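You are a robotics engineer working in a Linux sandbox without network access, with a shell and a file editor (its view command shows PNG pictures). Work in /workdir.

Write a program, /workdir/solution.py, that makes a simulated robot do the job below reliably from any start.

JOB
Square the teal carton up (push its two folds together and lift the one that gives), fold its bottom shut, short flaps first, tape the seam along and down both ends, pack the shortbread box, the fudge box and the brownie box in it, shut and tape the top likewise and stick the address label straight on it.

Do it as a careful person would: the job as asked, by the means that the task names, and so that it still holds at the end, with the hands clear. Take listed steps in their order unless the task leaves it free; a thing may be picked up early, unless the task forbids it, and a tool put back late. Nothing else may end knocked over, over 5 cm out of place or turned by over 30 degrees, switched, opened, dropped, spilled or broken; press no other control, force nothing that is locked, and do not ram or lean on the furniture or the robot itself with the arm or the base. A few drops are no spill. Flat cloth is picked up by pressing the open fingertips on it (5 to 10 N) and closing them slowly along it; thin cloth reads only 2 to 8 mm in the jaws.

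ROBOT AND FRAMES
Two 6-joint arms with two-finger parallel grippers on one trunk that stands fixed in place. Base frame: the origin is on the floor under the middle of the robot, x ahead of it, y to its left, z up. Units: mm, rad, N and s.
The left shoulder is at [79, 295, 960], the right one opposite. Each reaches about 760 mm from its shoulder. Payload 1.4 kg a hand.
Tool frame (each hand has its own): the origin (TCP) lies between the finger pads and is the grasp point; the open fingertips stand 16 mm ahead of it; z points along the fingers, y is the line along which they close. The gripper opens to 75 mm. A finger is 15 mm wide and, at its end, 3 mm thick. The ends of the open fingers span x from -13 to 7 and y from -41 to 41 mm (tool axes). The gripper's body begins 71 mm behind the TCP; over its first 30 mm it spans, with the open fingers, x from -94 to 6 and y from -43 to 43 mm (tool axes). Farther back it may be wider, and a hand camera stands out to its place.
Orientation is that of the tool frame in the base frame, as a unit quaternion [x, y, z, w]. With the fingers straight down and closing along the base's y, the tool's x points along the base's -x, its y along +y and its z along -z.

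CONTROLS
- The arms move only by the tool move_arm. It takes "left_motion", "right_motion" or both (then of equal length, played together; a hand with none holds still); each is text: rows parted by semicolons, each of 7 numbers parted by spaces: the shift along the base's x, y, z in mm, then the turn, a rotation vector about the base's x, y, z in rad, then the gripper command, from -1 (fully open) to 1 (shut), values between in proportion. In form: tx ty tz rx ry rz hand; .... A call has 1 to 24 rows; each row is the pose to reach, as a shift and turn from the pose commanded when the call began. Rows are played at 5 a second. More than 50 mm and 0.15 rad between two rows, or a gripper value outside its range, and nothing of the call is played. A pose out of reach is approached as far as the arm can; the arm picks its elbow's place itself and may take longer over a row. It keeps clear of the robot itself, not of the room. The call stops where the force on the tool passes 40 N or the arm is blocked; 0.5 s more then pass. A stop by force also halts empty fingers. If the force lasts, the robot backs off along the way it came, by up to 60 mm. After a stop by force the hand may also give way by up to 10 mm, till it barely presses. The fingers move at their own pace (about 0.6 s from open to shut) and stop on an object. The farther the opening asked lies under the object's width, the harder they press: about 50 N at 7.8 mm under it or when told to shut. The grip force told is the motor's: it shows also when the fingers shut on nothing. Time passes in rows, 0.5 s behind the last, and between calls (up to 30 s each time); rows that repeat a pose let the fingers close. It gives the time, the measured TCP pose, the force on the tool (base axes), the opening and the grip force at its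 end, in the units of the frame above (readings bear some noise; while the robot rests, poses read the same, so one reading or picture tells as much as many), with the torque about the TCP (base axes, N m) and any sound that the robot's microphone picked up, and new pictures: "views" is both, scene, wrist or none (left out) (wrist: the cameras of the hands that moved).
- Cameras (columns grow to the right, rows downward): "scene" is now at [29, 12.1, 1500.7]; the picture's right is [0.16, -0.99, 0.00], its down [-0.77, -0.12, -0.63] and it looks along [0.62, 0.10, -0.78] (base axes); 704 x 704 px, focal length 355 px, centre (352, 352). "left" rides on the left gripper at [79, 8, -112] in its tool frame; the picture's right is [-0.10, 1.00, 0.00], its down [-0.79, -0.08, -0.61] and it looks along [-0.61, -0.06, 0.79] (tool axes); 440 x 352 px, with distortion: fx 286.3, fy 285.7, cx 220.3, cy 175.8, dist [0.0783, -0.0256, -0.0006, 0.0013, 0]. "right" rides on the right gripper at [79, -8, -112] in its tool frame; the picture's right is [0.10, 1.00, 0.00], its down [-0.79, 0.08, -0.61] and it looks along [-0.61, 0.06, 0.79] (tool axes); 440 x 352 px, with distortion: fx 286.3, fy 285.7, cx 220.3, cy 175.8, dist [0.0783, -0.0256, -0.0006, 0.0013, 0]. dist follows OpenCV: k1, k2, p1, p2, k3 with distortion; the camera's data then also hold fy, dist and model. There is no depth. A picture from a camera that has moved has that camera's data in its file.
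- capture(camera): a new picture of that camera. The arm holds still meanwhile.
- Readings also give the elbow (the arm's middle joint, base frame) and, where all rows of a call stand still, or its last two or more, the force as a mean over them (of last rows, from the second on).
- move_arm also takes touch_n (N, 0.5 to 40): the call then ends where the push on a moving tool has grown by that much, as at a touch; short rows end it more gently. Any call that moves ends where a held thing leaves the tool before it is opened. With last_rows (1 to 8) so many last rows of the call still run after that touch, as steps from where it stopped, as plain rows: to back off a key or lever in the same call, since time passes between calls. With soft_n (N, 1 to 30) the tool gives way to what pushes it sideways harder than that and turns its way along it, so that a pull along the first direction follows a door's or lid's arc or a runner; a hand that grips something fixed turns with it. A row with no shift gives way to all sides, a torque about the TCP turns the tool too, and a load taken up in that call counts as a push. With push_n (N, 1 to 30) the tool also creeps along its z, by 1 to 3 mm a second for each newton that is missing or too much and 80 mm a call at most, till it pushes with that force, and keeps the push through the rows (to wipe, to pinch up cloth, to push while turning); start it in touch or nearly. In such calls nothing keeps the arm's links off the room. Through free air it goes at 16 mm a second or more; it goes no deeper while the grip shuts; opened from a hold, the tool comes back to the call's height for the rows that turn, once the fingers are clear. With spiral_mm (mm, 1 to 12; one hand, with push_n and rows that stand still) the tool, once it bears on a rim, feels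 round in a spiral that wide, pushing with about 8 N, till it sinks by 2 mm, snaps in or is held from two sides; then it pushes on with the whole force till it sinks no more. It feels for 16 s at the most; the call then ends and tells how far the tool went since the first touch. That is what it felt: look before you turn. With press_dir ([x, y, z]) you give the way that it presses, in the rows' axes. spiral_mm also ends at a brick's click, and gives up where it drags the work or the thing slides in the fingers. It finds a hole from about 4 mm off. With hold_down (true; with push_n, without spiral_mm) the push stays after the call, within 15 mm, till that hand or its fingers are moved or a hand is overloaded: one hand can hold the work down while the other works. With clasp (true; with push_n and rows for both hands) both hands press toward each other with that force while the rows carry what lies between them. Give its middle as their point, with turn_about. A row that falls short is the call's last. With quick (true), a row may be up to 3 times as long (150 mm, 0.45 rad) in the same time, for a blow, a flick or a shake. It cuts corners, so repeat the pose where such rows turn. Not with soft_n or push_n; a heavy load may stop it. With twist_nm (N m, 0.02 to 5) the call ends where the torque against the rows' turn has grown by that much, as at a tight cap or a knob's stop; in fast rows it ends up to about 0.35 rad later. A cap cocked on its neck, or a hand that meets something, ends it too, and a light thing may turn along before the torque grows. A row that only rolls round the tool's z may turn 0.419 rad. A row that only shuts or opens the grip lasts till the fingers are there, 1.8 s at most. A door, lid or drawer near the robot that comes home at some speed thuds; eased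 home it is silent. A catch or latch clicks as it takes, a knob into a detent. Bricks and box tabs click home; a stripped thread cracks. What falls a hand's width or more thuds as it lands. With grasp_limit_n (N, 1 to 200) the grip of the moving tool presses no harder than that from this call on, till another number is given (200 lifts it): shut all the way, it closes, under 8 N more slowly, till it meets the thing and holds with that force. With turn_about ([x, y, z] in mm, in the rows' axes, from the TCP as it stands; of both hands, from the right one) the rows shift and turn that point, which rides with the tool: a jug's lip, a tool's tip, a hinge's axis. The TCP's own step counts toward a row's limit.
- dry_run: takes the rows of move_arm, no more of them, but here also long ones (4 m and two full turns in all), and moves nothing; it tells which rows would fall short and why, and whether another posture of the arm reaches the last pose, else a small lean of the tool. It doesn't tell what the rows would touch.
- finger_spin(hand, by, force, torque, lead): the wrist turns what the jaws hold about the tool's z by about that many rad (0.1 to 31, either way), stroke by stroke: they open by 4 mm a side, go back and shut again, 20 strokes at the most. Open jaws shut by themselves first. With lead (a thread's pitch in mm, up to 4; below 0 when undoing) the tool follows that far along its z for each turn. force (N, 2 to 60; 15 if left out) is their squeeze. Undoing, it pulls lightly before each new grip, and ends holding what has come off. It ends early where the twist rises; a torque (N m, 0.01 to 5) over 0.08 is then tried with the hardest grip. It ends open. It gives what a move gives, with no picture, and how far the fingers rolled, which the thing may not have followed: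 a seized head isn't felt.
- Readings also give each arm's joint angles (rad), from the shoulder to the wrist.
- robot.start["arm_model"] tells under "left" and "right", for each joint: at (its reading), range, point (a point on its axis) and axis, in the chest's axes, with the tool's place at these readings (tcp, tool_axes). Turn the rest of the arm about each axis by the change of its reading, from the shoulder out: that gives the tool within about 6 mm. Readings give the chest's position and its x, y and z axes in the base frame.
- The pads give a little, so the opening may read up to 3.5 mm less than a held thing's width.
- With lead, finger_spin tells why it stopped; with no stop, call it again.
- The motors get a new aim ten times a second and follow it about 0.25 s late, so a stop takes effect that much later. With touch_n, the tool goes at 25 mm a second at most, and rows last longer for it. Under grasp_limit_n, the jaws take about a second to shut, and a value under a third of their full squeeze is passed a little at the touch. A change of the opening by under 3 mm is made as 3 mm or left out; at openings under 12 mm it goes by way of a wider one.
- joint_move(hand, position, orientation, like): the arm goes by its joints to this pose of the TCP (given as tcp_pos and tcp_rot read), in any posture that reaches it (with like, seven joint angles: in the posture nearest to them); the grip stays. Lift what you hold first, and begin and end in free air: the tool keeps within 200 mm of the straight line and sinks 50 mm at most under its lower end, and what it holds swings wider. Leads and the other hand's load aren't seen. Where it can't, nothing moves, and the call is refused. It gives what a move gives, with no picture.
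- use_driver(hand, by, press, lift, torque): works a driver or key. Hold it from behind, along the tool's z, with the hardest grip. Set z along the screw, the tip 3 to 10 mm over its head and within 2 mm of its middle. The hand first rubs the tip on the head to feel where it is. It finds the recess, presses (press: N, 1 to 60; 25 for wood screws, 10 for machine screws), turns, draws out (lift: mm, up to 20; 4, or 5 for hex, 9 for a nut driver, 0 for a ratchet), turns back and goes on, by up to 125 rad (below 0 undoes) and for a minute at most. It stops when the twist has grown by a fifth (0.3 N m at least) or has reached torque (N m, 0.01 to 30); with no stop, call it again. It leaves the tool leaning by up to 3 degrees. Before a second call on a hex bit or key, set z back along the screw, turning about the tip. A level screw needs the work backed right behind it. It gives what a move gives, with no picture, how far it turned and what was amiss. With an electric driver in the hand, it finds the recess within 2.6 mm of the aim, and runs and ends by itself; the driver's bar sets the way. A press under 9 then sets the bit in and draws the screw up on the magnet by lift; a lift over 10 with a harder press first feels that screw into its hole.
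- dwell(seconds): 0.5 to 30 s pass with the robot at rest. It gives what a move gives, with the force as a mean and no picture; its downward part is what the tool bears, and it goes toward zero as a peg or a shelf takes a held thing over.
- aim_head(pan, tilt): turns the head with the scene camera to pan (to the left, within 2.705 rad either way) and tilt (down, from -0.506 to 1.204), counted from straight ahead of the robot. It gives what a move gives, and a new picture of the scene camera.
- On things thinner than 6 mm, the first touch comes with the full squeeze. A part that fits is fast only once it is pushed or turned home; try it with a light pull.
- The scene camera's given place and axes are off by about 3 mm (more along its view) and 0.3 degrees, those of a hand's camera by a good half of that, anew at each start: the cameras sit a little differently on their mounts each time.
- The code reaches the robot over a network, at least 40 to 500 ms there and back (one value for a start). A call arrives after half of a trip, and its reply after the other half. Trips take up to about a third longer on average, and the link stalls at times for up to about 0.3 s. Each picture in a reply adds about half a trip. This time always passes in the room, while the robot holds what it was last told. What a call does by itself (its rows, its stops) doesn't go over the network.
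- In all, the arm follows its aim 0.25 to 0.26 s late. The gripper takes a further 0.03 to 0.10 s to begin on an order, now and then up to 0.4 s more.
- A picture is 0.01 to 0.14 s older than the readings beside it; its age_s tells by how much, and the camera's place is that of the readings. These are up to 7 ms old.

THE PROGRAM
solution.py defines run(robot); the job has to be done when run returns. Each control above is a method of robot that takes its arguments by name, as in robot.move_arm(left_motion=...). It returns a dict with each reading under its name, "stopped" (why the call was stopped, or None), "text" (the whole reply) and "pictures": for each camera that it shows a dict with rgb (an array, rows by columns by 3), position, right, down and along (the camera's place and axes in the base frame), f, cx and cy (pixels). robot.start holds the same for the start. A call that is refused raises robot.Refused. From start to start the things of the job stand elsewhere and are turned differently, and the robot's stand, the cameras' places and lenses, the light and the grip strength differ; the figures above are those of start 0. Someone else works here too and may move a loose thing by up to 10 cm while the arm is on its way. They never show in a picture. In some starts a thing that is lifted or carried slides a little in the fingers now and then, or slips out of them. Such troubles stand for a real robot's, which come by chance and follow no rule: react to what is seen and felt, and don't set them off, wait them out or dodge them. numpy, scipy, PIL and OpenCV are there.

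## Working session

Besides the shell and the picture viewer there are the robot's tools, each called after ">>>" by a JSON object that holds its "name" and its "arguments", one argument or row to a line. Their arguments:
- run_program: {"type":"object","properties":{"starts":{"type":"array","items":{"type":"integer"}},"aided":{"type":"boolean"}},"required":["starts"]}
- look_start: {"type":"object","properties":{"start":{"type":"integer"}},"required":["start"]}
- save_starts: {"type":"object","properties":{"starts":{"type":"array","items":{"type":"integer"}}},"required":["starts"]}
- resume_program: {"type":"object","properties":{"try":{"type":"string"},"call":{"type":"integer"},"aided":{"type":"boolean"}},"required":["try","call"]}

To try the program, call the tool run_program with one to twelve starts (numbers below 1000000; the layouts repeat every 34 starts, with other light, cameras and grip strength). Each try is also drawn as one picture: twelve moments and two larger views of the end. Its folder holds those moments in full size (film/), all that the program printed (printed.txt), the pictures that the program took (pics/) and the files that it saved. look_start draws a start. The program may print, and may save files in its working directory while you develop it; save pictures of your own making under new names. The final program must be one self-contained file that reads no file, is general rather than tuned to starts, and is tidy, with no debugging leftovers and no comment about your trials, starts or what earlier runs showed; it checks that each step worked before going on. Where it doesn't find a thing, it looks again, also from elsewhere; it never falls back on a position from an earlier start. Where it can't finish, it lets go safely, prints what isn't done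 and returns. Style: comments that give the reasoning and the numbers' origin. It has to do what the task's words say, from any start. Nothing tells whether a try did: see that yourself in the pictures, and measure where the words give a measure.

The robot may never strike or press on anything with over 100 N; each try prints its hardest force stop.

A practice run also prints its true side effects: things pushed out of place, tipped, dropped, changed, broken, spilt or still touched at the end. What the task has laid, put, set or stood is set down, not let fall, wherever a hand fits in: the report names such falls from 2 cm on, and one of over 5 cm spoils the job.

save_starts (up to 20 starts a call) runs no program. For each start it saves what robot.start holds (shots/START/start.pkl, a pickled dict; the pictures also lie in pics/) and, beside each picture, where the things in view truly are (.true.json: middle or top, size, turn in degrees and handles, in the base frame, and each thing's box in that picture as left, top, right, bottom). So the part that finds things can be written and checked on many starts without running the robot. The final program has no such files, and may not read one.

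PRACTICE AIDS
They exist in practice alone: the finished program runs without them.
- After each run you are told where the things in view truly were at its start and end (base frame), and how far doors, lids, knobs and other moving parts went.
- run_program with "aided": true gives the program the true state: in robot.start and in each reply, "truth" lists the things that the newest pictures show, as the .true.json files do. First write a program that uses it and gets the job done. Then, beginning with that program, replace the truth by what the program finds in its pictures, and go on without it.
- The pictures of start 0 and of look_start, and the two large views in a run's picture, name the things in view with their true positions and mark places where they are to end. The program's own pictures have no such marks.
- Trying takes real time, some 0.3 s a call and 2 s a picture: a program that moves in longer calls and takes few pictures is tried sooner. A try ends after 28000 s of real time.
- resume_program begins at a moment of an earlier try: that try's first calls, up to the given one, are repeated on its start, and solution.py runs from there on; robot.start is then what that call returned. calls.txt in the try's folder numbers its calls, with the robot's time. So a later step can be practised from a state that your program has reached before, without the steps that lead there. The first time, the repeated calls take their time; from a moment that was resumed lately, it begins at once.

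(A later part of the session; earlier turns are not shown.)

```bash
cd /workdir; cp -r v2 v2_ctx19; for s in 91 141 42; do echo == $s; awk '/===== 2/{p=1} p' runs/119_start$s/log.txt | grep -v '  fit' | cut -c1-130 | head -24; done; sed -n 1,140p v2/e_steps.py
```

```text
== 91
175 ===== 2 square the carton up 491.5
175 SWING
175 PRY_FLAP
175    plan_pry 37,40,29,18,33,67,42,27,37,16
178   carton 15 0.81 476,-213 y-86 t0 s2 f0,0,0,0 true 485,-209 y-84 t0 s2 f0,0,0,0
178    plan_pry 35,41,29,18,32,67,42,27,37,15
192 PRINT trying again: the finger slipped off the flap
192 LET_GO
199   carton 90 0.91 477,-215 y-84 t0 s2 f0,0,-34,0 true 486,-210 y-84 t0 s2 f0,0,-34,0
199   carton 90 0.86 476,-215 y-84 t0 s3 f0,0,-34,0 true 486,-209 y-84 t0 s3 f0,0,-34,0
199   carton 90 0.32 479,-195 y-85 t0 s47 f0,0,-34,0 true 483,-186 y-85 t0 s47 f0,0,-34,0
199   carton 90 0.40 478,-178 y-84 t0 s64 f0,0,-33,0 true 481,-168 y-84 t0 s64 f0,0,-33,0
199   carton 90 0.19 478,-206 y-89 t0 s90 f0,0,-33,0 true 478,-135 y-89 t0 s90 f0,0,-33,0
199   carton 90 0.97 477,-215 y-84 t0 s2 f0,0,0,0 true 486,-210 y-84 t0 s2 f0,0,0,0
199   carton 90 0.22 428,-145 y-82 t1 s88 f0,0,0,-7 true 402,-144 y-82 t1 s88 f0,0,0,-7
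202   carton 12 1.00 479,-222 y-84 t0 s2 f0,0,0,0 true 486,-209 y-84 t0 s2 f0,0,0,0
202   carton 12 0.77 477,-223 y-84 t0 s2 f0,0,-34,0 true 486,-209 y-84 t0 s2 f0,0,0,0
202   carton 12 0.77 477,-223 y-84 t0 s3 f0,0,-34,0 true 486,-209 y-84 t0 s2 f0,0,0,0
205   carton 30 0.98 477,-215 y-84 t0 s2 f0,0,0,0 true 486,-210 y-84 t0 s2 f0,0,0,0
205 tumbled 477,-215 y-84 t0 s2 f0,0,0,0
205    plan_swing ('-89,57,28,50,-19', 1, '66,62,38,30,95,56,71,52,36,83,59,37,54,60,99,61,75,50')
205    plan_swing ('-70,80,28,50,16', -1, '78,80,38,30,101,72,76,55,77,88,101,50,73,61,91,93,75,50')
205 SWING
205 PRY_FLAP
== 141
143 ===== 2 square the carton up 356.8
143 SWING
143 PRY_FLAP
143    plan_pry 44,58,29,18,34,69,43,29,37,17
146   carton 15 0.71 473,-209 y-81 t0 s2 f0,0,0,0 true 490,-202 y-79 t0 s2 f0,0,0,0
146    plan_pry 47,58,28,18,33,69,43,29,37,16
159 PRINT trying again: the finger slipped off the flap
159 LET_GO
166   carton 90 0.91 473,-208 y-79 t0 s2 f0,0,-34,0 true 488,-201 y-79 t0 s2 f0,0,-34,0
166   carton 90 0.81 470,-206 y-80 t0 s4 f0,0,-34,0 true 488,-201 y-80 t0 s4 f0,0,-34,0
166   carton 90 0.29 473,-187 y-80 t0 s48 f0,0,-34,0 true 483,-177 y-80 t0 s48 f0,0,-34,0
166   carton 90 0.37 470,-168 y-80 t0 s66 f0,0,-33,0 true 479,-157 y-80 t0 s66 f0,0,-33,0
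166   carton 90 0.29 466,-147 y-80 t0 s83 f0,0,-34,0 true 476,-136 y-80 t0 s83 f0,0,-34,0
166   carton 90 0.99 473,-208 y-79 t0 s2 f0,0,0,0 true 488,-201 y-79 t0 s2 f0,0,0,0
166   carton 90 0.29 418,-143 y-80 t1 s88 f0,0,0,-2 true 398,-139 y-79 t1 s88 f0,0,0,-2
169   carton 12 1.00 478,-212 y-79 t0 s2 f0,0,0,0 true 489,-201 y-79 t0 s2 f0,0,0,0
169   carton 12 0.84 478,-212 y-79 t0 s2 f0,0,-34,0 true 489,-201 y-79 t0 s2 f0,0,0,0
169   carton 12 0.73 476,-213 y-80 t0 s4 f0,0,-34,0 true 489,-201 y-79 t0 s2 f0,0,0,0
172   carton 30 0.97 473,-207 y-79 t0 s2 f0,0,0,0 true 488,-201 y-79 t0 s2 f0,0,0,0
172 tumbled 473,-207 y-79 t0 s2 f0,0,0,0
172    plan_swing ('-88,63,30,50,-17', 1, '69,47,41,29,97,54,71,54,38,82,57,36,51,60,99,54,75,50')
172    plan_swing ('-70,76,28,50,10', -1, '78,79,38,30,100,67,62,59,75,90,99,47,72,63,87,76,75,50')
172 SLIDE_FLAT
174   carton 12 0.95 473,-208 y-79 t0 s2 f0,0,0,0 true 489,-201 y-79 t0 s2 f0,0,0,0
== 42
129 ===== 2 square the carton up 372.9
129 SWING
129 PRY_FLAP
129    plan_pry 31,27,25,19,34,65,43,26,37,18
132   carton 15 0.88 487,-216 y-91 t0 s2 f0,0,0,0 true 490,-209 y-90 t0 s2 f0,0,0,0
132    plan_pry 32,26,25,19,34,65,42,26,37,18
145 PRINT trying again: the finger slipped off the flap
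145 LET_GO
152   carton 90 0.92 488,-217 y-91 t0 s2 f0,0,-33,0 true 490,-209 y-91 t0 s2 f0,0,-33,0
152   carton 90 0.83 486,-215 y-91 t0 s4 f0,0,-33,0 true 490,-209 y-91 t0 s4 f0,0,-33,0
152   carton 90 0.37 492,-187 y-91 t0 s56 f0,0,-32,0 true 490,-176 y-91 t0 s56 f0,0,-32,0
152   carton 90 0.40 493,-184 y-91 t0 s60 f0,0,-32,0 true 490,-172 y-91 t0 s60 f0,0,-32,0
152   carton 90 0.22 493,-208 y-91 t0 s86 f0,0,-32,0 true 491,-139 y-91 t0 s86 f0,0,-32,0
152   carton 90 0.99 488,-216 y-90 t0 s2 f0,0,0,0 true 490,-209 y-90 t0 s2 f0,0,0,0
152   carton 90 0.21 429,-147 y-36 t1 s80 f5,-4,-5,2 true 546,-80 y-36 t1 s80 f5,-4,-5,2
155   carton 12 1.00 490,-217 y-91 t0 s2 f0,0,0,0 true 490,-209 y-91 t0 s2 f0,0,0,0
155   carton 12 0.80 488,-218 y-91 t0 s2 f0,0,-33,0 true 490,-209 y-91 t0 s2 f0,0,0,0
155   carton 12 0.81 488,-217 y-91 t0 s4 f0,0,-33,0 true 490,-209 y-91 t0 s2 f0,0,0,0
158   carton 30 0.99 488,-216 y-90 t0 s2 f0,0,0,0 true 490,-209 y-90 t0 s2 f0,0,0,0
158 tumbled 488,-216 y-90 t0 s2 f0,0,0,0
158    plan_swing ('-89,63,28,50,-19', 1, '66,55,38,30,97,56,71,52,36,83,59,37,54,60,99,64,75,50')
158    plan_swing ('-70,73,28,50,7', -1, '78,80,38,30,98,65,60,61,73,90,97,47,69,64,86,88,75,48')
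158 SWING
158 PRY_FLAP


# ------------------------------------------------------------ squaring up

def flap_hand(c, dip, skew, side):
    """The right hand pointing along the back wall's bottom flap when that is raised by dip; its camera is on the right for side 1."""
    along = c.R @ vec(0, np.cos(dip), -np.sin(dip))
    return axes(along * np.cos(skew) - c.R[:, 0] * np.sin(skew), x=c.R[:, 0] * side)


def lower_finger(p, R, width, force=ZERO):
    """The key that puts the tip of the lower finger at p."""
    return Key(p + R[:, 1] * np.sign(R[2, 1]) * width / 2, R, width, force)


PRY_X = -77.0  # along the back wall's flap, from its middle: here the front wall's flap lies flat beneath it, 5 mm lower
GRIP_X, GRIP_REACH = -10.0, 25.0


def crease(c, x=GRIP_X):
    return c.at(*(c.rise + (x, -RIM['long'], CARD / 2)))


def raised(c, dip):
    """Unit vectors out along the back wall's bottom flap, and off its outer face."""
    return c.R @ vec(0, -np.cos(dip), np.sin(dip)), c.R @ vec(0, np.sin(dip), np.cos(dip))


def flap_edge(c, angle, x=PRY_X):
    out, off = raised(c, angle)
    return crease(c, x) + FLAP * out - CARD / 2 * off


def flap_key(c, dip, skew, side, x=GRIP_X, reach=GRIP_REACH, width=0.0):
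    return Key(crease(c, x) + reach * raised(c, dip)[0], flap_hand(c, dip, skew, side), width)


def pick_flap_keys(c, v, side):
    """The left hand holds the flat carton down; the right lifts the upper flap's edge, bends it and takes it."""
    turn, dip, lift, x, y = v
    z = heading(turn, dip)
    hold = Key(c.at(x, y, CARD), axes(z, y=cross(Z, z)), 75)
    R = flap_hand(c, lift, 0, side)
    right = [lower_finger(flap_edge(c, 0) + 12 * c.R[:, 1] + 60 * Z, R, PRY_WIDTH)]
    right += [lower_finger(flap_edge(c, angle) + 5 * R[:, 2], R, PRY_WIDTH, 5 * Z + 2.5 * c.R[:, 1]) for angle in (0, rad(35))]
    right += [flap_key(c, angle, 0, side, PRY_X, 55).but(torque=-LONG_NM * c.R[:, 0]) for angle in (lift, rad(60))]
    right += [flap_key(c, lift, 0, side, PRY_X, reach, 44) for reach in (55, 84)]
    return {'left': [hold.but(60 * Z)] + [hold.but(force=-HOLD_N * Z - c.R[:, 1])] * 6, 'right': right}


def entry_keys(c, lift, skew, side):
    """The jaws slide over the raised flap, and close in as they near the table."""
    now = -c.flaps[BOTTOM, 'back']
    way = (now, 92, 50), (now, 68, 50), (0.8 * now + 0.2 * lift, 48, 40), ((now + lift) / 2, GRIP_REACH, 22), (lift, GRIP_REACH, 0)
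    return [flap_key(c, angle, skew, side, reach=reach, width=width).but(R=flap_hand(c, lift, skew, side)) for angle, reach, width in way]


RAISED, ENOUGH = rad(34), rad(22)  # how far the flap stays up after prying, and how far it has to for the jaws
HOLD_N = 13.0
PRY_WIDTH = 36.0
LONG_NM = 0.4


def swing_stages(c, v):
    """The carton as the left fold is pushed toward the right one and that rises."""
    shears = np.linspace(max(c.shear, rad(4)), rad(104), 11)
    parts = np.clip(shears / rad(80) - 0.3, 0, 1)
    shifts = np.outer(parts - parts[0], c.R @ vec(v[5], v[6], 0))
    return [c.but(x=c.x + x, y=c.y + y, shear=shear) for shear, (x, y, _) in zip(shears, shifts)]


def swing_keys(c, v, side):
    turn, dip0, dip1, lift, skew = v[:5]
    left, right = [], []
    for now in swing_stages(c, v):
        wall = c.R @ now.rise / SHORT
        push = (5 - 1.1 * now.shear) * cross(c.R[:, 1], wall)
        z = heading(turn, dip0 + (dip1 - dip0) * min(1, now.shear / rad(80)))
        left.append(Key(now.at(-LONG / 2, -20, 0) + 28 * wall - 5 * unit(push), axes(z, x=cross(z, Z)), 0, push))
        key = flap_key(now, lift, skew, side)
        right.append(key.but(force=-push, torque=cross(left[-1].p - key.p, -push) / 1000))
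    return {'left': left, 'right': right}


def overbend_stages(c):
    return [c.but(shear=s) for s in np.linspace(c.shear, rad(135), 4)]


def overbend_keys(c, lift, skew, side):
    keys = []
    for now in overbend_stages(c):
        key, force = flap_key(now, lift, skew, side), -5 * Z - c.R[:, 0] * (now.shear < rad(125))
        keys.append(key.but(force=force, torque=cross(now.at(-70, -RIM['long'], 0) - key.p, force) / 1000))
    return keys


def with_flap(c, dip):
    return c.but(flaps={**c.flaps, (BOTTOM, 'back'): -dip})


def camera_sides(c):
    """The sides of the right hand's camera at which its wrist can roll to the flap."""
    return [side for side in (1, -1) if inverse('right', crease(c), flap_hand(c, rad(55), 0, side))[1] > 0.05] or [1]


def plan_pry(c, things):
    def margins(side, v):
        # Held far to the side of the wedge the carton would turn, held far behind it, tip up.
        return np.r_[rate(pick_flap_keys(c, v, side), things, table=False), 24 + v[3] / 3, 22 - v[4] / 2, 90 - 85 * v[2]]
    bounds = [*rad([-100, 46, 45]), 20, -10], [*rad([-115, 44, 35]), -30, -30], [*rad([-40, 85, 55]), 25, 20]
    side, v, margin = best_of(margins, [(side, *bounds) for side in camera_sides(c)], 250)
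    return pick_flap_keys(c, v, side), margin


def plan_swing(c, things):
    def margins(side, v):
        stages = swing_stages(c, v)
        keys = {h: k[::2] for h, k in swing_keys(c, v, side).items()}
        bent = overbend_stages(stages[-1])
        walls = np.vstack([s.panels()[name].corners() for s in bent[1::2] for name in ('left', (TOP, 'left'), (BOTTOM, 'left'))])
        return np.r_[rate(keys, things, lambda i: [stages[2 * i].panels()[n] for n in ('left', (BOTTOM, 'left'), (BOTTOM, 'front'))], 35),
                     rate({'right': entry_keys(c, *v[3:5], side)[:1] + overbend_keys(stages[-1], *v[3:5], side)[1::2]}, things),
                     min(b.distance(walls).min() for b in things), v[5] - 25, 50 - abs(v[6]) / 2]
    bounds = [*rad([-62, 78, 30, 48, -5]), 95, 0], [*rad([-100, 38, 28, 28, -30]), 0, 0], [*rad([-35, 85, 70, 50, 30]), 100, 40]
    side, swing, margin = best_of(margins, [(side, *bounds) for side in camera_sides(c)], 150)
    return swing, side, margin


# ------------------------------------------------------------- standing up

def hanging(c, key):
    """Corners of a carton held by its flap, in the tool's axes."""
    return (np.vstack([b.corners() for b in c.blocks()]) - key.p) @ key.R


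def stand_keys(c, key, to, dip, skew, side):
    """Half a turn of the wrist swings the carton from lying to hanging by its flap, with that end up."""
    flap = with_flap(to, 0.7 * dip).panels()[BOTTOM, 'back']
    along = -flap.R[:, 1]
    R = axes(along * np.cos(skew) - to.R[:, 0] * np.sin(skew), x=to.R[:, 0] * side)
```

```bash
cd /workdir; awk '/def pry_flap/{p=1} /def swing/{p=0} p' v2_ctx17/h_job.py; cat tmp/x4.py; for s in 105 47 62 114 84 44 111 101; do echo == $s; awk '/===== 2/{p=1} p' runs/119_start$s/log.txt | grep -v '  fit' | cut -c1-130 | grep -m5 'plan_pry\|carton 15\|hold\|!'; done
```

```text
    def pry_flap(self):
        """Under the edge of the upper bottom flap there is a gap of 5 mm: the lower finger feels for it and hooks in."""
        arms, c = self.arms, with_flap(self.c, 0)
        keys, lift, _ = plan_pry(c, self.things())
        self.reach(**{hand: k[0] for hand, k in keys.items()})
        self.carton_unmoved()
        R, ahead, edge = keys['right'][0].R, c.R[:, 1], flap_edge(c, 0)

        def low(p, force=ZERO, width=PRY_WIDTH):
            return lower_finger(p, R, width, force)

        def tip():
            return arms.pose('right')[0] - low(ZERO).p
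        hold, top = keys['left'][1], edge + 12 * ahead + CARD * Z
        arms.move(20, left=hold.but(10 * Z, force=ZERO), right=low(top + 12 * Z))
        arms.move(6, left=hold, right=[low(top), low(top - 3 * Z, -1.5 * Z)])
        # Where the finger meets the flap's face gives the height; where it then meets its edge, the distance.
        up = min((tip() - top)[2], 4)
        start = (edge - 12 * ahead) * (1, 1, 0) + (TABLE + CARD + up) * Z
        arms.move(10, right=[low(tip() + 8 * Z), low(start + 16 * Z), low(start)])
        arms.move(5, right=low(start + 20 * ahead - (tip() - start)[2] * Z))
        hooked = tip()
        arms.move(5, right=[low(hooked, 2 * ahead), low(hooked + 3 * Z, 2.5 * ahead + Z)])
        # The pad clings to the edge. Wedging it deeper would shove the carton, so it lifts till the flap takes a set.
        way = unit(Z + 0.5 * ahead)
        for _ in range(12):
            angle = np.arcsin(np.clip(((tip() - hooked)[2] - 5) / FLAP, 0, 1))
            if angle > rad(31):
                break
            arms.move(right=[low(tip() + 4 * way, np.clip(arms.push('right') @ way + 1, 2.5, 8) * way)] * 2)
        arms.wait(4)
        shift = np.clip((tip() - flap_edge(c, angle)) @ ahead - 5, -8, 20) * ahead + (up - 2) * Z
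        inside = [low(shift + flap_edge(c, rad(10)) + depth * R[:, 2]) for depth in (4, 17)]
        shutting = [low(shift + flap_edge(c, rad(20)) + 18 * R[:, 2], 2 * way, width) for width in (PRY_WIDTH, 18, 4)]
        bend, further, loose, away = [k.but(shift) for k in keys['right'][3:]]
        arms.move(6, right=inside)
        arms.move(6, dict(grasp_limit_n=45), right=shutting + [bend] * 4)
        self.hold('right', CARD + 4, 'flap')
        # Held bent for some seconds, the flap stays up by itself.
        arms.move(10, right=further)
        arms.wait(6)
        off = hold.but(force=ZERO)
        arms.move(12, right=[loose.but(width=0)] * 2 + [loose] * 2 + [away])
        arms.move(12, left=[off, off.but(40 * Z)])
        self.see_carton(with_flap(c, RAISED), with_flap(c, RAISED / 2))
        if -self.c.flaps[BOTTOM, 'back'] < ENOUGH:
            raise Trouble('the flap did not stay up')


def moved4(r,arms,*a,**k):
    if VERB4[0] and 'right' in k:
        JOB[0].eyes.look(); c=true_carton(TRUTH,JOB[0].c); g=arms.goal['right']; p,R=arms.pose('right')
        tip=p-R[:,1]*np.sign(R[2,1])*arms.opening('right')/2
        log('     tip-edge(bel)',((tip-flap_edge(JOB[0].c,0))@JOB[0].c.R).round(1),'cmdF',(g.force@c.R).round(1),'push',(arms.push('right')@c.R).round(1),'w',arms.opening('right'),'true',tell(c))
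VERB4=[0]
wrapf(Arms,'move',moved4)
wrapf(Job,'pry_flap',lambda *a:VERB4.__setitem__(0,0),lambda *a:VERB4.__setitem__(0,1))
def prelude(job):
    try: job.pry_flap()
    except Trouble as t: print('T',t)
== 105
169    plan_pry 66,40,32,-1,-12,75,35,25,37,8
172   carton 15 1.00 409,-242 y-82 t0 s2 f0,0,0,0 true 414,-245 y-82 t0 s2 f0,0,0,0
172    plan_pry 64,38,34,-1,-13,74,34,25,37,8
198    plan_pry 64,38,35,0,-10,75,36,24,37,8
201   carton 15 0.96 410,-240 y-81 t0 s2 f0,0,0,0 true 416,-244 y-81 t0 s2 f0,0,0,0
== 47
129    plan_pry 59,36,33,-3,-17,74,38,28,37,8
132   carton 15 0.67 405,-241 y-84 t0 s2 f0,0,0,0 true 412,-243 y-82 t0 s2 f0,0,0,0
132    plan_pry 94,19,24,3,-15,79,18,21,19,8
158    plan_pry 69,38,32,-2,-16,74,38,27,37,8
161   carton 15 0.98 406,-243 y-82 t0 s2 f0,0,0,0 true 413,-242 y-82 t0 s2 f0,0,0,0
== 62
109    plan_pry 98,26,23,26,19,82,18,32,18,16
112   carton 15 0.82 439,-161 y-81 t0 s2 f0,0,0,0 true 448,-167 y-82 t0 s2 f0,0,0,0
112    plan_pry 95,19,29,26,17,82,19,30,18,16
114    ! right hand out of reach, approached as far as the arm can: row 7 (row 7: the arm would meet the robot's body; short by 8.
117    ! right hand out of reach, approached as far as the arm can: row 1 (row 1: the arm would meet the robot's body; short by 3.
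== 114
176    plan_pry 43,24,22,15,26,70,43,24,37,11
179   carton 15 1.00 463,-243 y-88 t0 s2 f0,0,0,0 true 478,-241 y-86 t0 s2 f0,0,0,0
179    plan_pry 43,25,20,15,27,69,33,26,37,11
204   hold flap 0.0
247    plan_pry 41,22,16,17,33,68,30,23,37,16
== 84
174    plan_pry 44,40,25,19,34,77,41,25,37,18
177   carton 15 0.96 466,-235 y-76 t0 s2 f0,0,0,0 true 476,-228 y-74 t0 s2 f0,0,0,0
177    plan_pry 41,42,26,18,33,76,42,25,37,17
202   hold flap 2.9
214   hold flap 2.9
== 44
153    plan_pry 42,43,25,18,31,66,43,26,37,16
156   carton 15 0.98 480,-221 y-91 t0 s2 f0,0,0,0 true 482,-210 y-90 t0 s2 f0,0,0,0
156    plan_pry 37,40,25,18,31,66,43,26,37,16
181   hold flap 2.8
193   hold flap 2.8
== 111
109    plan_pry 41,40,31,31,24,87,20,28,18,17
112   carton 15 0.98 445,-193 y-91 t0 s2 f0,0,0,0 true 451,-189 y-90 t0 s2 f0,0,0,0
112    plan_pry 42,39,31,32,24,87,20,28,18,17
134   hold flap 2.7
146   hold flap 2.7
== 101
105    plan_pry 97,71,33,47,26,89,23,23,18,20
108   carton 15 0.76 454,-139 y-88 t0 s2 f0,0,0,0 true 455,-138 y-90 t0 s2 f0,0,0,0
108    plan_pry 43,71,43,46,25,88,20,31,18,19
127   hold flap 2.8
138   hold flap 2.8
```

```bash
cd /workdir; cat v2/c_things.py; sed -n 40,196p v2/a_geo.py
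```

```text
# ------------------------------------------------------------------ things

LONG, SHORT, CARD, FLAP = 210.0, 150.0, 3.5, 76.0  # the carton's inside, its card and its flaps
RIM = {'long': 50.5, 'short': 47.0}  # the flaps' creases, from the middle of the walls
WALLS = ('front', 'left', 'back', 'right')
BOTTOM, TOP = -1, 1
BOXES = {'shortbread box': (120, 50, 38), 'fudge box': (90, 48, 32), 'brownie box': (75, 52, 36)}
GUN_WEIGHT, GUN_CENTRE = 4.6, vec(-135, 45, 0)


class Carton:
    """The carton as twelve panels.

    Its own axes are x along the front wall, y toward its top and z toward the back wall; the origin
    is the middle of the front wall's inner face. shear is the angle between front and left wall (near
    zero when flat), flaps[end, wall] how far a flap is folded in. It rests on the table after so many
    quarter turns about x: lying, bottom up, lying on its back wall, upright.
    """

    def __init__(self, x, y, yaw, turns=0, shear=rad(2), flaps=None):
        self.x, self.y, self.yaw, self.turns, self.shear = x, y, yaw, turns, shear
        self.flaps = dict(flaps or {(end, wall): 0.0 for end in (BOTTOM, TOP) for wall in WALLS})

    def but(self, **changes):
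        return Carton(**{**vars(self), **changes})

    @property
    def R(self):
        return spin(2, self.yaw) @ spin(0, -self.turns * np.pi / 2)

    @property
    def origin(self):
        height = (CARD, RIM['long'] + FLAP, CARD + SHORT * np.sin(self.shear), RIM['long'] + CARD / 2)[self.turns]
        return vec(self.x, self.y, TABLE + height)

    @property
    def rise(self):
        """From the front wall to the back wall, in the carton's own axes."""
        return SHORT * vec(np.cos(self.shear), 0, np.sin(self.shear))

    @property
    def middle(self):
        return self.at(*self.rise / 2)

    def at(self, *local):
        return self.origin + self.R @ vec(local)

    def moved_to(self, middle):
        x, y = vec(self.x, self.y) + middle[:2] - self.middle[:2]
        return self.but(x=x, y=y)

    def own_panels(self):
        up = self.rise / SHORT
        side = cross(up, Y)
        walls = {'front': (ZERO, -Z), 'back': (self.rise, Z),
                 'left': (self.rise / 2 - LONG / 2 * X, side), 'right': (self.rise / 2 + LONG / 2 * X, -side)}
        panels = {}
        for wall, (inner, out) in walls.items():
            width, rim = (LONG, RIM['long']) if wall in ('front', 'back') else (SHORT, RIM['short'])
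            middle = inner + out * CARD / 2
            panels[wall] = Block(middle, axes(out, y=Y), (width + CARD, 2 * rim, CARD))
            for end in (BOTTOM, TOP):
                c, s = np.cos(self.flaps[end, wall]), np.sin(self.flaps[end, wall])
                along = end * c * Y - s * out
                R = axes(c * out + end * s * Y, y=along)
                panels[end, wall] = Block(middle + end * rim * Y + along * FLAP / 2, R, (width - 6, FLAP, CARD))
        return panels

    def panels(self):
        origin, R = self.origin, self.R
        return {name: b.placed(origin, R) for name, b in self.own_panels().items()}

    def blocks(self):
        return list(self.panels().values())

    def body(self):
        """The walls and what they enclose, as one block."""
        return Block(self.middle, self.R, (LONG + 2 * CARD, 2 * RIM['long'] + CARD, SHORT + 2 * CARD))

    def gap(self, block):
        """How far the walls keep from a block that stands on the table."""
        body = self.body()
        points = vec([body.at(*body.size * (x, y, z)) for x in np.linspace(-0.5, 0.5, 9) for y in (-0.5, 0, 0.5) for z in (-0.5, 0, 0.5)])
        return block.distance(points * (1, 1, 0) + TABLE * Z).min()


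def upper_end(c):
    return BOTTOM if c.turns == 1 else TOP


def flat_at(x, y, yaw):
    return Carton(0, 0, yaw).moved_to(vec(x, y))


def box_at(name, x, y, yaw):
    return Block((x, y, TABLE + BOXES[name][2] / 2), spin(2, yaw), BOXES[name])


# The gun's own axes: x from handle to nose, y toward the side with the roll, z off the table
# when it lies there; the origin is the middle of its roller.
HANDLE = Block((-235, 29, 0), np.eye(3), (120, 22, 32))
GUN = [HANDLE, Block((-113, 58, 0), np.eye(3), (104, 104, 58)), Block((-30, 16, 0), np.eye(3), (84, 56, 58))]


def gun_at(x, y, yaw):
    """The roller and axes of the gun lying with its centre of gravity at x, y."""
    return vec(x, y, TABLE + 29) - spin(2, yaw) @ GUN_CENTRE, spin(2, yaw)


def label_at(x, y, yaw):
    """The label on its feeder, whose edge it overhangs by 20 mm toward -x."""
    return Block((x, y, TABLE + 75), spin(2, yaw), (90, 56, 0.3))


def tray_at(x, y, yaw, height=16):
    """The wooden tray of another job, to the left."""
    return Block((x, y, TABLE + height / 2), spin(2, yaw), (260, 190, height))


def solid(name, place):
    """The blocks that a thing at its place takes up."""
    if name in BOXES:
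        return [box_at(name, *place)]
    if name == 'tape gun':
        return [block.placed(*gun_at(*place)) for block in GUN]
    if name == 'label':
        label = label_at(*place)
        return [Block(label.at(38, 0, -37.5), label.R, (118, 120, 75)), label]
    return [tray_at(*place, 105)]  # with the biscuits that stand on it


DEPTH = 400.0  # of the free part of the table; behind it the leaflets lean back


def leaflets(edge):
    return Block((edge + DEPTH + 60, 0, TABLE + 130), spin(1, rad(23)), (10, 2000, 290))

def cross(u, v):
    return vec(u[1] * v[2] - u[2] * v[1], u[2] * v[0] - u[0] * v[2], u[0] * v[1] - u[1] * v[0])


def wrap(angle, period=2 * np.pi):
    return (angle + period / 2) % period - period / 2


def spin(axis, angle):
    """Rotation matrices about the x (0), y (1) or z (2) axis; angle may be an array."""
    R = np.zeros(np.shape(angle) + (3, 3))
    i, j = (axis + 1) % 3, (axis + 2) % 3
    R[..., axis, axis] = 1
    R[..., i, i] = R[..., j, j] = np.cos(angle)
    R[..., j, i] = np.sin(angle)
    R[..., i, j] = -np.sin(angle)
    return R


def from_vector(v):
    return Rotation.from_rotvec(v).as_matrix()


def to_vector(R):
    return Rotation.from_matrix(R).as_rotvec()


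def axes(z, x=None, y=None):
    """Axes with the given z, and x or y as near as may be to the given one."""
    z = unit(z)
    y = unit(cross(z, x) if y is None else y - (y @ z) * z)
    return np.column_stack([cross(y, z), y, z])


def heading(azimuth, dip=0.0):
    return vec(np.cos(azimuth) * np.cos(dip), np.sin(azimuth) * np.cos(dip), -np.sin(dip))


def azimuth(v):
    return np.arctan2(v[1], v[0])


class Block:
    """A box in space: middle, axes (columns) and full size."""

    def __init__(self, middle, R, size):
        self.middle, self.R, self.size = vec(middle), R, vec(size)

    def distance(self, points):
        d = abs((points - self.middle) @ self.R) - self.size / 2
        return norm(np.maximum(d, 0)) + np.minimum(d.max(-1), 0)

    def at(self, *local):
        return self.middle + self.R @ vec(local)

    def corners(self):
        signs = vec([[i, j, k] for i in (-1, 1) for j in (-1, 1) for k in (-1, 1)])
        return self.middle + (signs * self.size / 2) @ self.R.T

    def placed(self, origin, R):
        return Block(origin + R @ self.middle, R @ self.R, self.size)


# -------------------------------------------------------------- kinematics
# Link lengths and ranges are those of robot.start["arm_model"]. The six angles
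# used here are shoulder yaw, shoulder pitch, elbow, wrist pitch, wrist yaw, roll.

RANGE = vec([[-2.58, 3.01], [-1.535, 2.059], [0.035, 3.054], [-1.535, 1.535], [-1.535, 1.535], [-2.059, 2.059]])
UPPER, FORE = 264.0, np.hypot(245, 60)
TOOL = vec([[0, 0, 1], [0, 1, 0], [-1, 0, 0]])  # tool axes in the last link's
TIP = vec(44, 0, 182.3)  # fingertips from the wrist, in tool axes
AHEAD = 16.0  # fingertips ahead of the TCP


def shoulder(hand):
    return vec(60, 300 * SIDE[hand], 960)


def links(hand, q):
    """Origin and axes of the upper arm, forearm, pitch link and tool for joint angles q."""
    q = np.asarray(q)
    R = spin(2, q[..., 0])
    top = shoulder(hand) + 20 * R[..., 0]
    R1 = R @ spin(1, q[..., 1])
    elbow = top + UPPER * R1[..., 2]
    R2 = R1 @ spin(1, q[..., 2] - np.pi / 2)
    pitch = elbow + R2 @ vec(245, 0, 60)
    R3 = R2 @ spin(1, q[..., 3])
    wrist = pitch + 74 * R3[..., 0]
    T = R3 @ spin(2, q[..., 4]) @ spin(0, q[..., 5]) @ TOOL
    return (top, R1), (elbow, R2), (pitch, R3), (wrist + T @ TIP, T)


def forward(hand, q):
    return links(hand, q)[3]


def inverse(hand, p, R):
    """Joint angles for poses, and how far (rad) each pose keeps from the nearest limit."""
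    w = p - R @ TIP - shoulder(hand)
    yaw = np.arctan2(w[..., 1], w[..., 0])
    M = spin(2, -yaw) @ R
    wrist_yaw = np.arcsin(np.clip(M[..., 1, 2], -1, 1))
    pitch = np.arctan2(-M[..., 2, 2], M[..., 0, 2])
    out = np.hypot(w[..., 0], w[..., 1]) - 20 - 74 * np.cos(pitch)
    up = w[..., 2] + 74 * np.sin(pitch)
    d = np.maximum(np.hypot(out, up), 1)
    lift = np.arctan2(out, up) - np.arccos(np.clip((UPPER ** 2 + d * d - FORE ** 2) / (2 * UPPER * d), -1, 1))
    slope = np.arctan2(UPPER * np.cos(lift) - up, out - UPPER * np.sin(lift)) + np.arctan2(60, 245)
    M = spin(2, -wrist_yaw) @ spin(1, -pitch) @ M
    roll = np.arctan2(M[..., 2, 1], M[..., 1, 1])
    q = np.stack([yaw, lift, wrap(slope - lift) + np.pi / 2, wrap(pitch - slope), wrist_yaw, roll], -1)
    room = np.minimum(q - RANGE[:, 0], RANGE[:, 1] - q).min(-1)
    return q, np.minimum(room, (UPPER + FORE - 2 - d) / 60)


def jacobian(hand, q):
    """Fingertip motion (m, rad) for each radian of each joint."""
    (top, R1), (elbow, _), (pitch, R3), (tip, T) = links(hand, q)
    wrist = tip - T @ TIP
    axis = np.stack([Z + 0 * tip] + [R1[..., 1]] * 3 + [R3[..., 2], T[..., 2]], -2)
    through = np.stack([shoulder(hand) + 0 * tip, top, elbow, pitch, wrist, wrist], -2)
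    return np.concatenate([np.cross(axis, (tip[..., None, :] - through) / 1000), axis], -1)


def hand_shape():
    """Balls that cover the shut hand (tool axes, from the fingertips): x, y, z, radius, jaw."""
    balls = []
    # The finger is a wedge: upright on the camera's side, sloping on the other, thickening upward.
    for back, x0 in ((0, -8), (10, -15), (22, -25), (38, -40), (58, -62), (70, -92)):
        for x in np.linspace(x0, 6, 2 + int((6 - x0) / 25)):
            balls += [(x, s * (3 + back * 0.29), -back, 0, s) for s in (-1, 1)]
    balls += [(x, y, -86, 12, 0) for x in np.linspace(-87, -3, 6) for y in (-34, -12, 12, 34) if x in (-87, -3) or abs(y) > 30]
    balls += [(-44, 0, z, 32, 0) for z in (-120, -150, -182)]
    balls += [(x, 0, -132, 8, 0) for x in (0, 20, 40, 60)] + [(85, y, -134, 17, 0) for y in (-8, 8)]  # camera
    return vec(balls)


HAND_BALLS = hand_shape()
FORE_BALLS = vec([[245, 0, 60, 50], [185, 0, 60, 42], [125, 0, 55, 42], [65, 0, 40, 56], [0, 0, 10, 85]])
PITCH_BALLS = vec([[81, 0, 72, 33], [51, 0, 70, 32], [74, 0, 45, 32], [66, 0, 2, 33], [24, 0, 30, 33]])
RADII = np.r_[HAND_BALLS[:, 3], FORE_BALLS[:, 3], PITCH_BALLS[:, 3]]
# How far each ball lies from the fingertips: the first centimetres are meant to touch the work.
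BEHIND = np.r_[-HAND_BALLS[:, 2], np.full(10, 200.0)]


def arm_balls(hand, q, width):
    """Centres of the balls that cover hand, wrist and forearm, for rows of joint angles."""
    _, (elbow, R2), (pitch, R3), (tip, T) = links(hand, q)
    local = HAND_BALLS[:, :3] + np.multiply.outer(np.multiply.outer(width / 2, HAND_BALLS[:, 4]), Y)
    parts = (tip, T, local), (elbow, R2, FORE_BALLS[:, :3]), (pitch, R3, PITCH_BALLS[:, :3])
    return np.concatenate([p[:, None] + b @ R.transpose(0, 2, 1) for p, R, b in parts], 1)


def arm_gap(left, right):
    return min((cdist(a, b) - RADII - RADII[:, None]).min() for a, b in zip(left, right))
```

```bash
cd /workdir; cat tmp/lg.sh; W=150 tmp/lg.sh 119_start114 176 640 'carton [0-9]\|  fit\|roll \|^[0-9]*       [lr] ' | head -120
```

```text
#!/bin/bash
# lg.sh run from to [grep -v pattern]
awk -v a=$2 -v b=$3 '$1>=a && $1<=b' /workdir/runs/$1*/log.txt | grep -v "${4:-^[0-9]*   fit}" | cut -c1-${W:-140}
176 ===== 2 square the carton up 449.8
176 SWING
176 PRY_FLAP
176    plan_pry 43,24,22,15,26,70,43,24,37,11
179    plan_pry 43,25,20,15,27,69,33,26,37,11
204   hold flap 0.0
204 PRINT trying again: the flap is not in the jaws
204 LET_GO
215 tumbled 487,-249 y-85 t0 s2 f0,0,0,0
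215    plan_swing ('-46,84,28,49,25', -1, '36,0,38,-14,99,54,50,41,80,88,77,34,57,56,87,30,75,50')
215    plan_swing ('-50,72,28,49,1', -1, '52,20,38,26,93,59,51,64,70,91,81,41,55,66,84,30,75,50')
215 SLIDE_FLAT
224 SLIDE_FLAT
233 SLIDE_FLAT
240 SLIDE_FLAT
247 SWING
247 PRY_FLAP
247    plan_pry 41,22,16,17,33,68,30,23,37,16
250    plan_pry 39,19,16,17,31,67,31,25,37,16
272    ! stopped in row 8 (right hand): the force on the tool passed its limit at 49 N (the readings are from after the stop); the commanded pose is n
272 PRINT trying again: stopped in row 8 (right hand): the force on the tool passed its limit at 49 N (the readings are from after the stop); the comm
272 LET_GO
286 tumbled 510,-245 y-89 t0 s2 f0,0,-25,0
286    plan_swing ('-46,84,28,49,25', -1, '36,0,38,-14,99,54,50,41,80,88,77,34,57,56,87,30,75,50')
286    plan_swing ('-50,72,28,49,1', -1, '52,20,38,26,93,59,51,64,70,91,81,41,55,66,84,30,75,50')
286 SLIDE_FLAT
294 SLIDE_FLAT
302 SLIDE_FLAT
309 SLIDE_FLAT
316 SLIDE_FLAT
323 SWING
323    plan_swing ('-40,82,39,50,17', -1, '24,0,53,-15,96,47,58,54,77,87,53,25,42,46,84,30,73,50')
324    ! left hand out of reach, approached as far as the arm can: row 7 (row 7: joint 4 at its end (1 is at the shoulder); short by 11.0 mm and 0.017
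324 PRINT trying again: left hand out of reach, approached as far as the arm can: row 7 (row 7: joint 4 at its end (1 is at the shoulder); short by 11
324 LET_GO
325    ! left hand out of reach, approached as far as the arm can: row 1 (row 1: joint 4 at its end (1 is at the shoulder); short by 20.0 mm and 0.017
337 tumbled 486,-238 y-92 t0 s2 f0,0,-26,0
337    plan_swing ('-46,84,28,49,25', -1, '36,0,38,-14,99,54,50,41,80,88,77,34,57,56,87,30,75,50')
337    plan_swing ('-50,72,28,49,1', -1, '52,20,38,26,93,59,51,64,70,91,81,41,55,66,84,30,75,50')
337 SLIDE_FLAT
344 SLIDE_FLAT
351 SLIDE_FLAT
358 SLIDE_FLAT
365 SLIDE_FLAT
372 SWING
372    plan_swing ('-39,83,31,48,25', -1, '25,0,42,-15,96,47,46,40,78,88,65,28,49,42,84,30,57,50')
377   hold flap 2.7
379   hold flap 2.5
385   hold flap 2.5
386 STAND
394 ===== 3 fold the bottom 1017.6
394 CENTRE
394 BEND left
394    plan_bend ('right', '48,79,228,32,114,33')
397   hold flap 2.5
403   hold flap 2.5
406 BEND right
406    plan_bend ('right', '49,80,232,29,110,27')
409   hold flap 2.5
415   hold flap 2.5
418 CENTRE
418 FOLD_SHORT
418    plan_short 27,72,158,13,76,39,81,159,26,82,25,56,51
434 CENTRE
437   hold flap 2.7
441 BEND back
441    plan_bend ('left', '49,48,165,21,52,68')
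444   hold flap 2.5
450   hold flap 2.5
453 BEND front
453    plan_bend ('left', '49,41,165,21,51,68')
457   hold flap 2.7
463   hold flap 2.7
466 ===== 4 tape the bottom 1225.2
466 TAKE_GUN
468 again right tape gun 462,-533,40 true 478,-530,769,42
470   hold tape gun 21.8
473   hold tape gun 21.8
473 SHUT_LONG
480   stands 0.00
480   seam tip -14,13,-7 33.8 33.5
480 RUN_TAPE
493    plan_steady 59,77,160,30,27,43,44,208,110,117,39,30
508    ! None heard: snap
514 LET_GO
515 PUT_BACK right
521 strip good True
523 taped True 0,100 5,100 13,100
523 ===== 5 turn the carton over 1341.1
523 LAY_DOWN
523    plan_lay_down 48,36,145,23,86,16,42,109,7,91,120,26,20
540 tumbled 503,-208 y-90 t2 s90 f90,90,90,90
540    plan_upright ('right', '13,36,114,27,125,22,72,178,118,21,13', array([-41.97,  -0.51,   0.24]))
540 STAND_UPRIGHT right
543   hold flap 2.9
545   hold flap 2.7
556 tumbled 495,-198 y-49 t3 s90 f3,0,-1,-2
556 ===== 6 pack the boxes 1435.9
556 CENTRE
556 PACK_BOX shortbread box
556    plan_pack ((-1, 1), '-16,12,46,125,13,56,57,125,36')
556 RELAY shortbread box
556    plan_relay (57, 'left', 1, [-7.91, -0.8, 0.38, -0.08], '406,7,759')
559 again left shortbread box 400,44,179 true 414,47,759,1,0
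561   hold shortbread box 50.4
562    ! stopped in row 4 (left hand): the held thing left the tool; the commanded pose is now the measured one
562 PRINT trying again: stopped in row 4 (left hand): the held thing left the tool; the commanded pose is now the measured one
562 LET_GO
571 locate shortbread box 396,44,20 true 410,46,759,20,0
571 PACK_BOX shortbread box
571    plan_pack ((-1, -1), '-41,4,49,125,22,85,61,125,30')
571 RELAY shortbread box
571    plan_relay (60, 'right', -1, [0.95, -0.7, 0.2, 0.0], '406,27,759')
574 again right shortbread box 405,52,19 true 410,46,759,20,0
576   hold shortbread box 51.1
577   hold shortbread box 50.8
579   hold shortbread box 50.6
581 again right shortbread box 404,30,-43 true 410,36,759,-42,0
581    plan_pack ((1, -1), '44,24,50,125,22,85,61,125,30')
584 again right shortbread box 399,34,-43 true 410,36,759,-42,0
```

View /workdir/runs/119_start114/film.png

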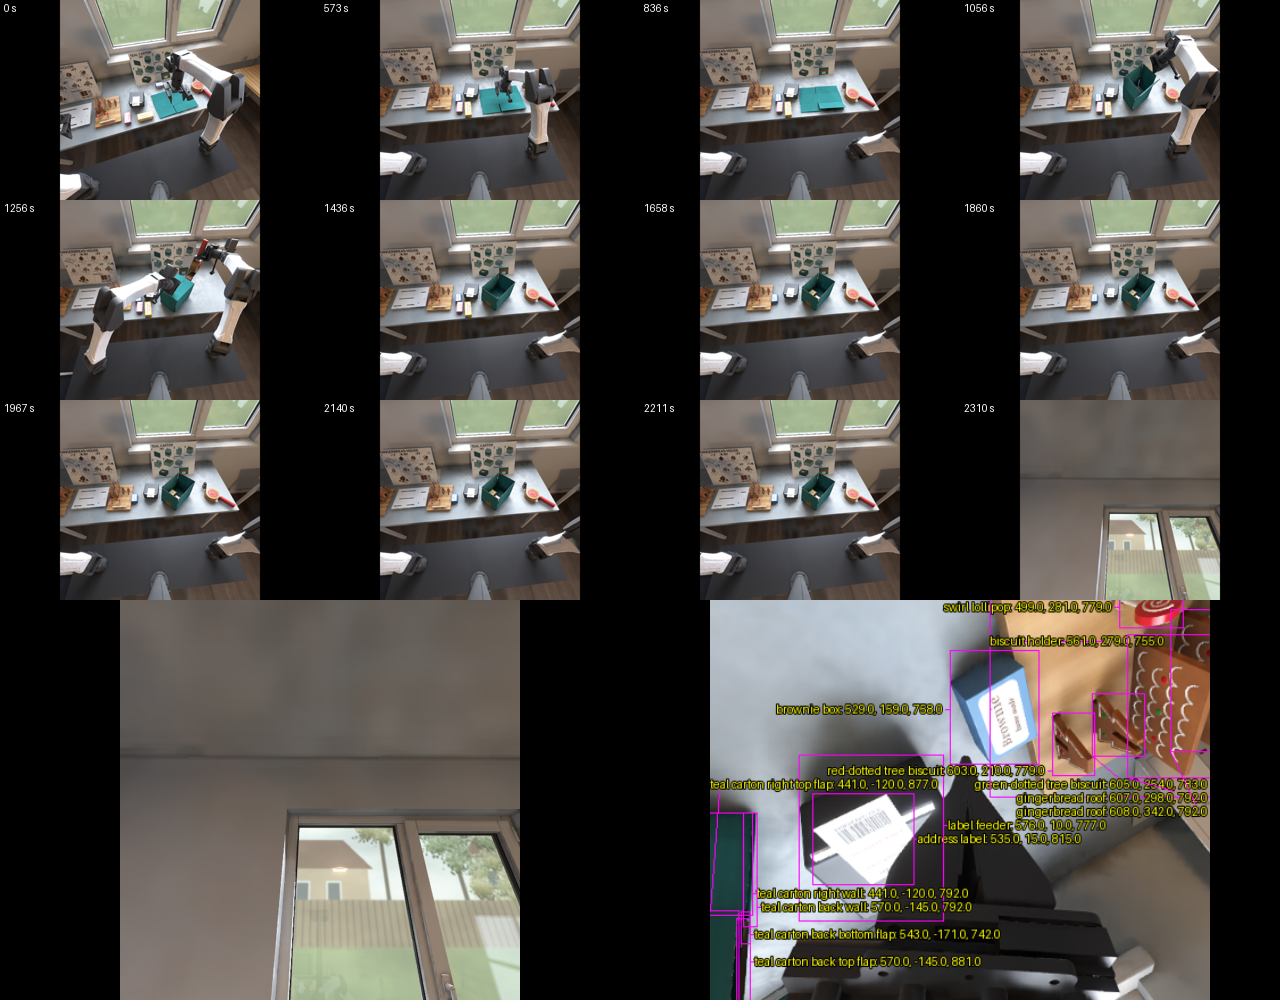

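```bash
cd /workdir; W=130 tmp/lg.sh 119_start114 101 176 'carton 12 \|  fit\|plan_swing'; echo; W=130 tmp/lg.sh 119_start114 215 247 'carton 12 \|  fit\|plan_swing'; echo;  W=130 tmp/lg.sh 119_start114 585 900 'carton [0-9]\|  fit\|hold' | head -70
```

```text
101   carton 30 0.99 482,-304 y-87 t0 s2 f0,0,0,0 true 498,-299 y-87 t0 s2 f0,0,0,0
101 ===== 1 make room 240.4
101 PIVOT_GUN
101    plan_pivot 47,59,77,125,29
103 again right tape gun 534,-586,10 true 541,-580,769,11
103    plan_pivot 47,59,77,125,29
105   hold tape gun 21.8
108 RELAY shortbread box
108    plan_relay (30, 'left', 1, [-6.52, -0.5, 0.0, 0.0], '406,43,759')
112 again left shortbread box 399,-29,88 true 413,-24,759,-91,0
114   hold shortbread box 49.7
115   hold shortbread box 49.5
117   hold shortbread box 49.1
119 again left shortbread box 400,43,180 true 414,47,759,1,0
121   carton 30 0.97 477,-273 y-92 t0 s2 f0,0,0,0 true 493,-268 y-91 t0 s2 f0,0,0,0
121 SLIDE_FLAT
128   carton 30 0.99 476,-247 y-86 t0 s2 f0,0,0,0 true 493,-243 y-86 t0 s2 f0,0,0,0
128 SLIDE_FLAT
135   carton 30 0.99 476,-247 y-86 t0 s2 f0,0,0,0 true 493,-243 y-86 t0 s2 f0,0,0,0
135 SLIDE_FLAT
142   carton 30 0.99 476,-247 y-86 t0 s2 f0,0,0,0 true 493,-243 y-86 t0 s2 f0,0,0,0
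142 RELAY brownie box
142    plan_relay None
142 DRAW_NEARER brownie box
142    plan_rake ('right', array([0.03, 0.68]), '37,33,41,104,20,29')
144 again right brownie box 697,-234,-96 true 703,-229,758,-94,0
155 locate brownie box 650,-235,86 true 659,-226,758,-93,0
155 RELAY brownie box
155    plan_relay (-163, 'right', -1, [-18.0, -0.8, -0.38, -0.08], '526,123,758')
157 again right brownie box 647,-228,85 true 659,-226,758,-93,0
159   hold brownie box 52.0
160   hold brownie box 52.0
163   hold brownie box 51.5
165 PRINT trying again: the brownie box has moved
165 LET_GO
174 locate brownie box 510,120,2 true 526,125,758,-178,0
176   carton 30 1.00 461,-246 y-86 t0 s2 f0,0,0,0 true 476,-240 y-85 t0 s2 f0,0,0,0
176 ===== 2 square the carton up 449.8
176 SWING
176 PRY_FLAP
176    plan_pry 43,24,22,15,26,70,43,24,37,11

215   carton 30 0.84 487,-249 y-85 t0 s2 f0,0,0,0 true 499,-242 y-86 t0 s2 f0,0,-11,0
215 tumbled 487,-249 y-85 t0 s2 f0,0,0,0
215 SLIDE_FLAT
224   carton 30 0.81 481,-245 y-87 t0 s2 f0,0,0,0 true 494,-239 y-88 t0 s2 f0,0,-11,0
224 SLIDE_FLAT
233   carton 30 0.82 481,-245 y-87 t0 s2 f0,0,0,0 true 490,-236 y-86 t0 s2 f0,0,-11,0
233 SLIDE_FLAT
240   carton 30 0.84 480,-244 y-87 t0 s2 f0,0,0,0 true 493,-238 y-88 t0 s2 f0,0,-11,0
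240 SLIDE_FLAT
247   carton 30 0.82 481,-244 y-87 t0 s2 f0,0,0,0 true 493,-238 y-88 t0 s2 f0,0,-11,0
247 SWING
247 PRY_FLAP
247    plan_pry 41,22,16,17,33,68,30,23,37,16

593 PACK_BOX fudge box
593    plan_pack ((1, -1), '0,0,42,125,10,91,50,125,36')
593 RELAY fudge box
593    plan_relay (60, 'left', -1, [0.17, -0.87, 0.38, 0.01], '406,7,756')
595 again left fudge box 418,115,-3 true 434,122,756,-1,0
602 again left fudge box 407,-3,-61 true 420,2,756,-60,0
602    plan_pack ((1, -1), '34,31,44,125,20,87,52,125,39')
607 again right fudge box 409,0,-62 true 420,2,756,-60,0
617 PACK_BOX brownie box
617    plan_pack ((1, 1), '-24,-14,44,125,2,79,52,125,36')
617 RELAY brownie box
617    plan_relay None
617 DRAW_NEARER brownie box
617    plan_rake ('left', array([0.05, 1.2 ]), '57,6,70,114,36,28')
619 again left brownie box 515,119,1 true 526,125,758,-178,0
627 locate brownie box 512,120,1 true 526,125,758,-178,0
627    plan_pack ((1, 1), '-24,-14,44,125,2,79,52,125,36')
627 RELAY brownie box
627    plan_relay None
627 DRAW_NEARER brownie box
627    plan_rake ('left', array([0.08, 1.2 ]), '57,6,70,114,36,28')
629 again left brownie box 515,121,1 true 526,125,758,-178,0
638 locate brownie box 513,150,-1 true 526,156,758,-180,0
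638    plan_pack ((1, 1), '-27,-33,43,125,2,79,52,125,37')
638 RELAY brownie box
638    plan_relay None
638 DRAW_NEARER brownie box
638    plan_rake ('right', array([-0.54,  0.5 ]), '94,-10,13,104,15,14')
642 again right brownie box 512,128,-1 true 526,156,758,-180,0
651 locate brownie box 511,151,-1 true 526,157,758,180,0
651    plan_pack ((1, 1), '-29,-32,43,125,2,79,52,125,37')
651 RELAY brownie box
651    plan_relay None
651 DRAW_NEARER brownie box
651    plan_rake ('right', array([-0.54,  0.5 ]), '94,-11,13,104,15,14')
655 again right brownie box 513,130,-2 true 526,157,758,180,0
690 locate brownie box 515,153,-3 true 526,157,758,179,0
690 PRINT trying again: a pose is out of the right arm's reach
690 LET_GO
697 locate brownie box 512,150,-2 true 526,157,758,179,0
697 PACK_BOX brownie box
697    plan_pack ((1, 1), '-32,-33,43,125,3,79,52,125,37')
697 RELAY brownie box
697    plan_relay None
697 DRAW_NEARER brownie box
697    plan_rake ('right', array([-0.54,  0.5 ]), '94,-10,13,104,15,14')
701 again right brownie box 525,133,-4 true 526,157,758,179,0
708 locate brownie box 512,152,-2 true 527,157,758,179,0
708    plan_pack ((1, 1), '-33,-32,43,125,3,79,52,125,37')
708 RELAY brownie box
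708    plan_relay None
708 DRAW_NEARER brownie box
708    plan_rake ('right', array([-0.6,  0.5]), '94,-11,13,104,15,12')
712 again right brownie box 510,133,-5 true 527,157,758,179,0
719 locate brownie box 512,150,-2 true 527,158,758,178,0
719    plan_pack ((1, 1), '-32,-33,43,125,3,79,52,125,37')
719 RELAY brownie box
719    plan_relay None
719 DRAW_NEARER brownie box
719    plan_rake ('right', array([-0.54,  0.5 ]), '94,-10,13,104,15,14')
723 again right brownie box 512,129,-3 true 527,158,758,178,0
738 locate brownie box 514,155,-4 true 527,158,758,178,0
738    plan_pack ((1, 1), '-47,-31,43,125,3,79,52,125,37')
738 RELAY brownie box
738    plan_relay None
738 DRAW_NEARER brownie box
738    plan_rake ('right', array([-0.6,  0.5]), '93,-14,13,103,15,12')
742 again right brownie box 530,175,4 true 527,158,758,178,0
742 PRINT trying again: a pose is out of the right arm's reach
742 LET_GO
```

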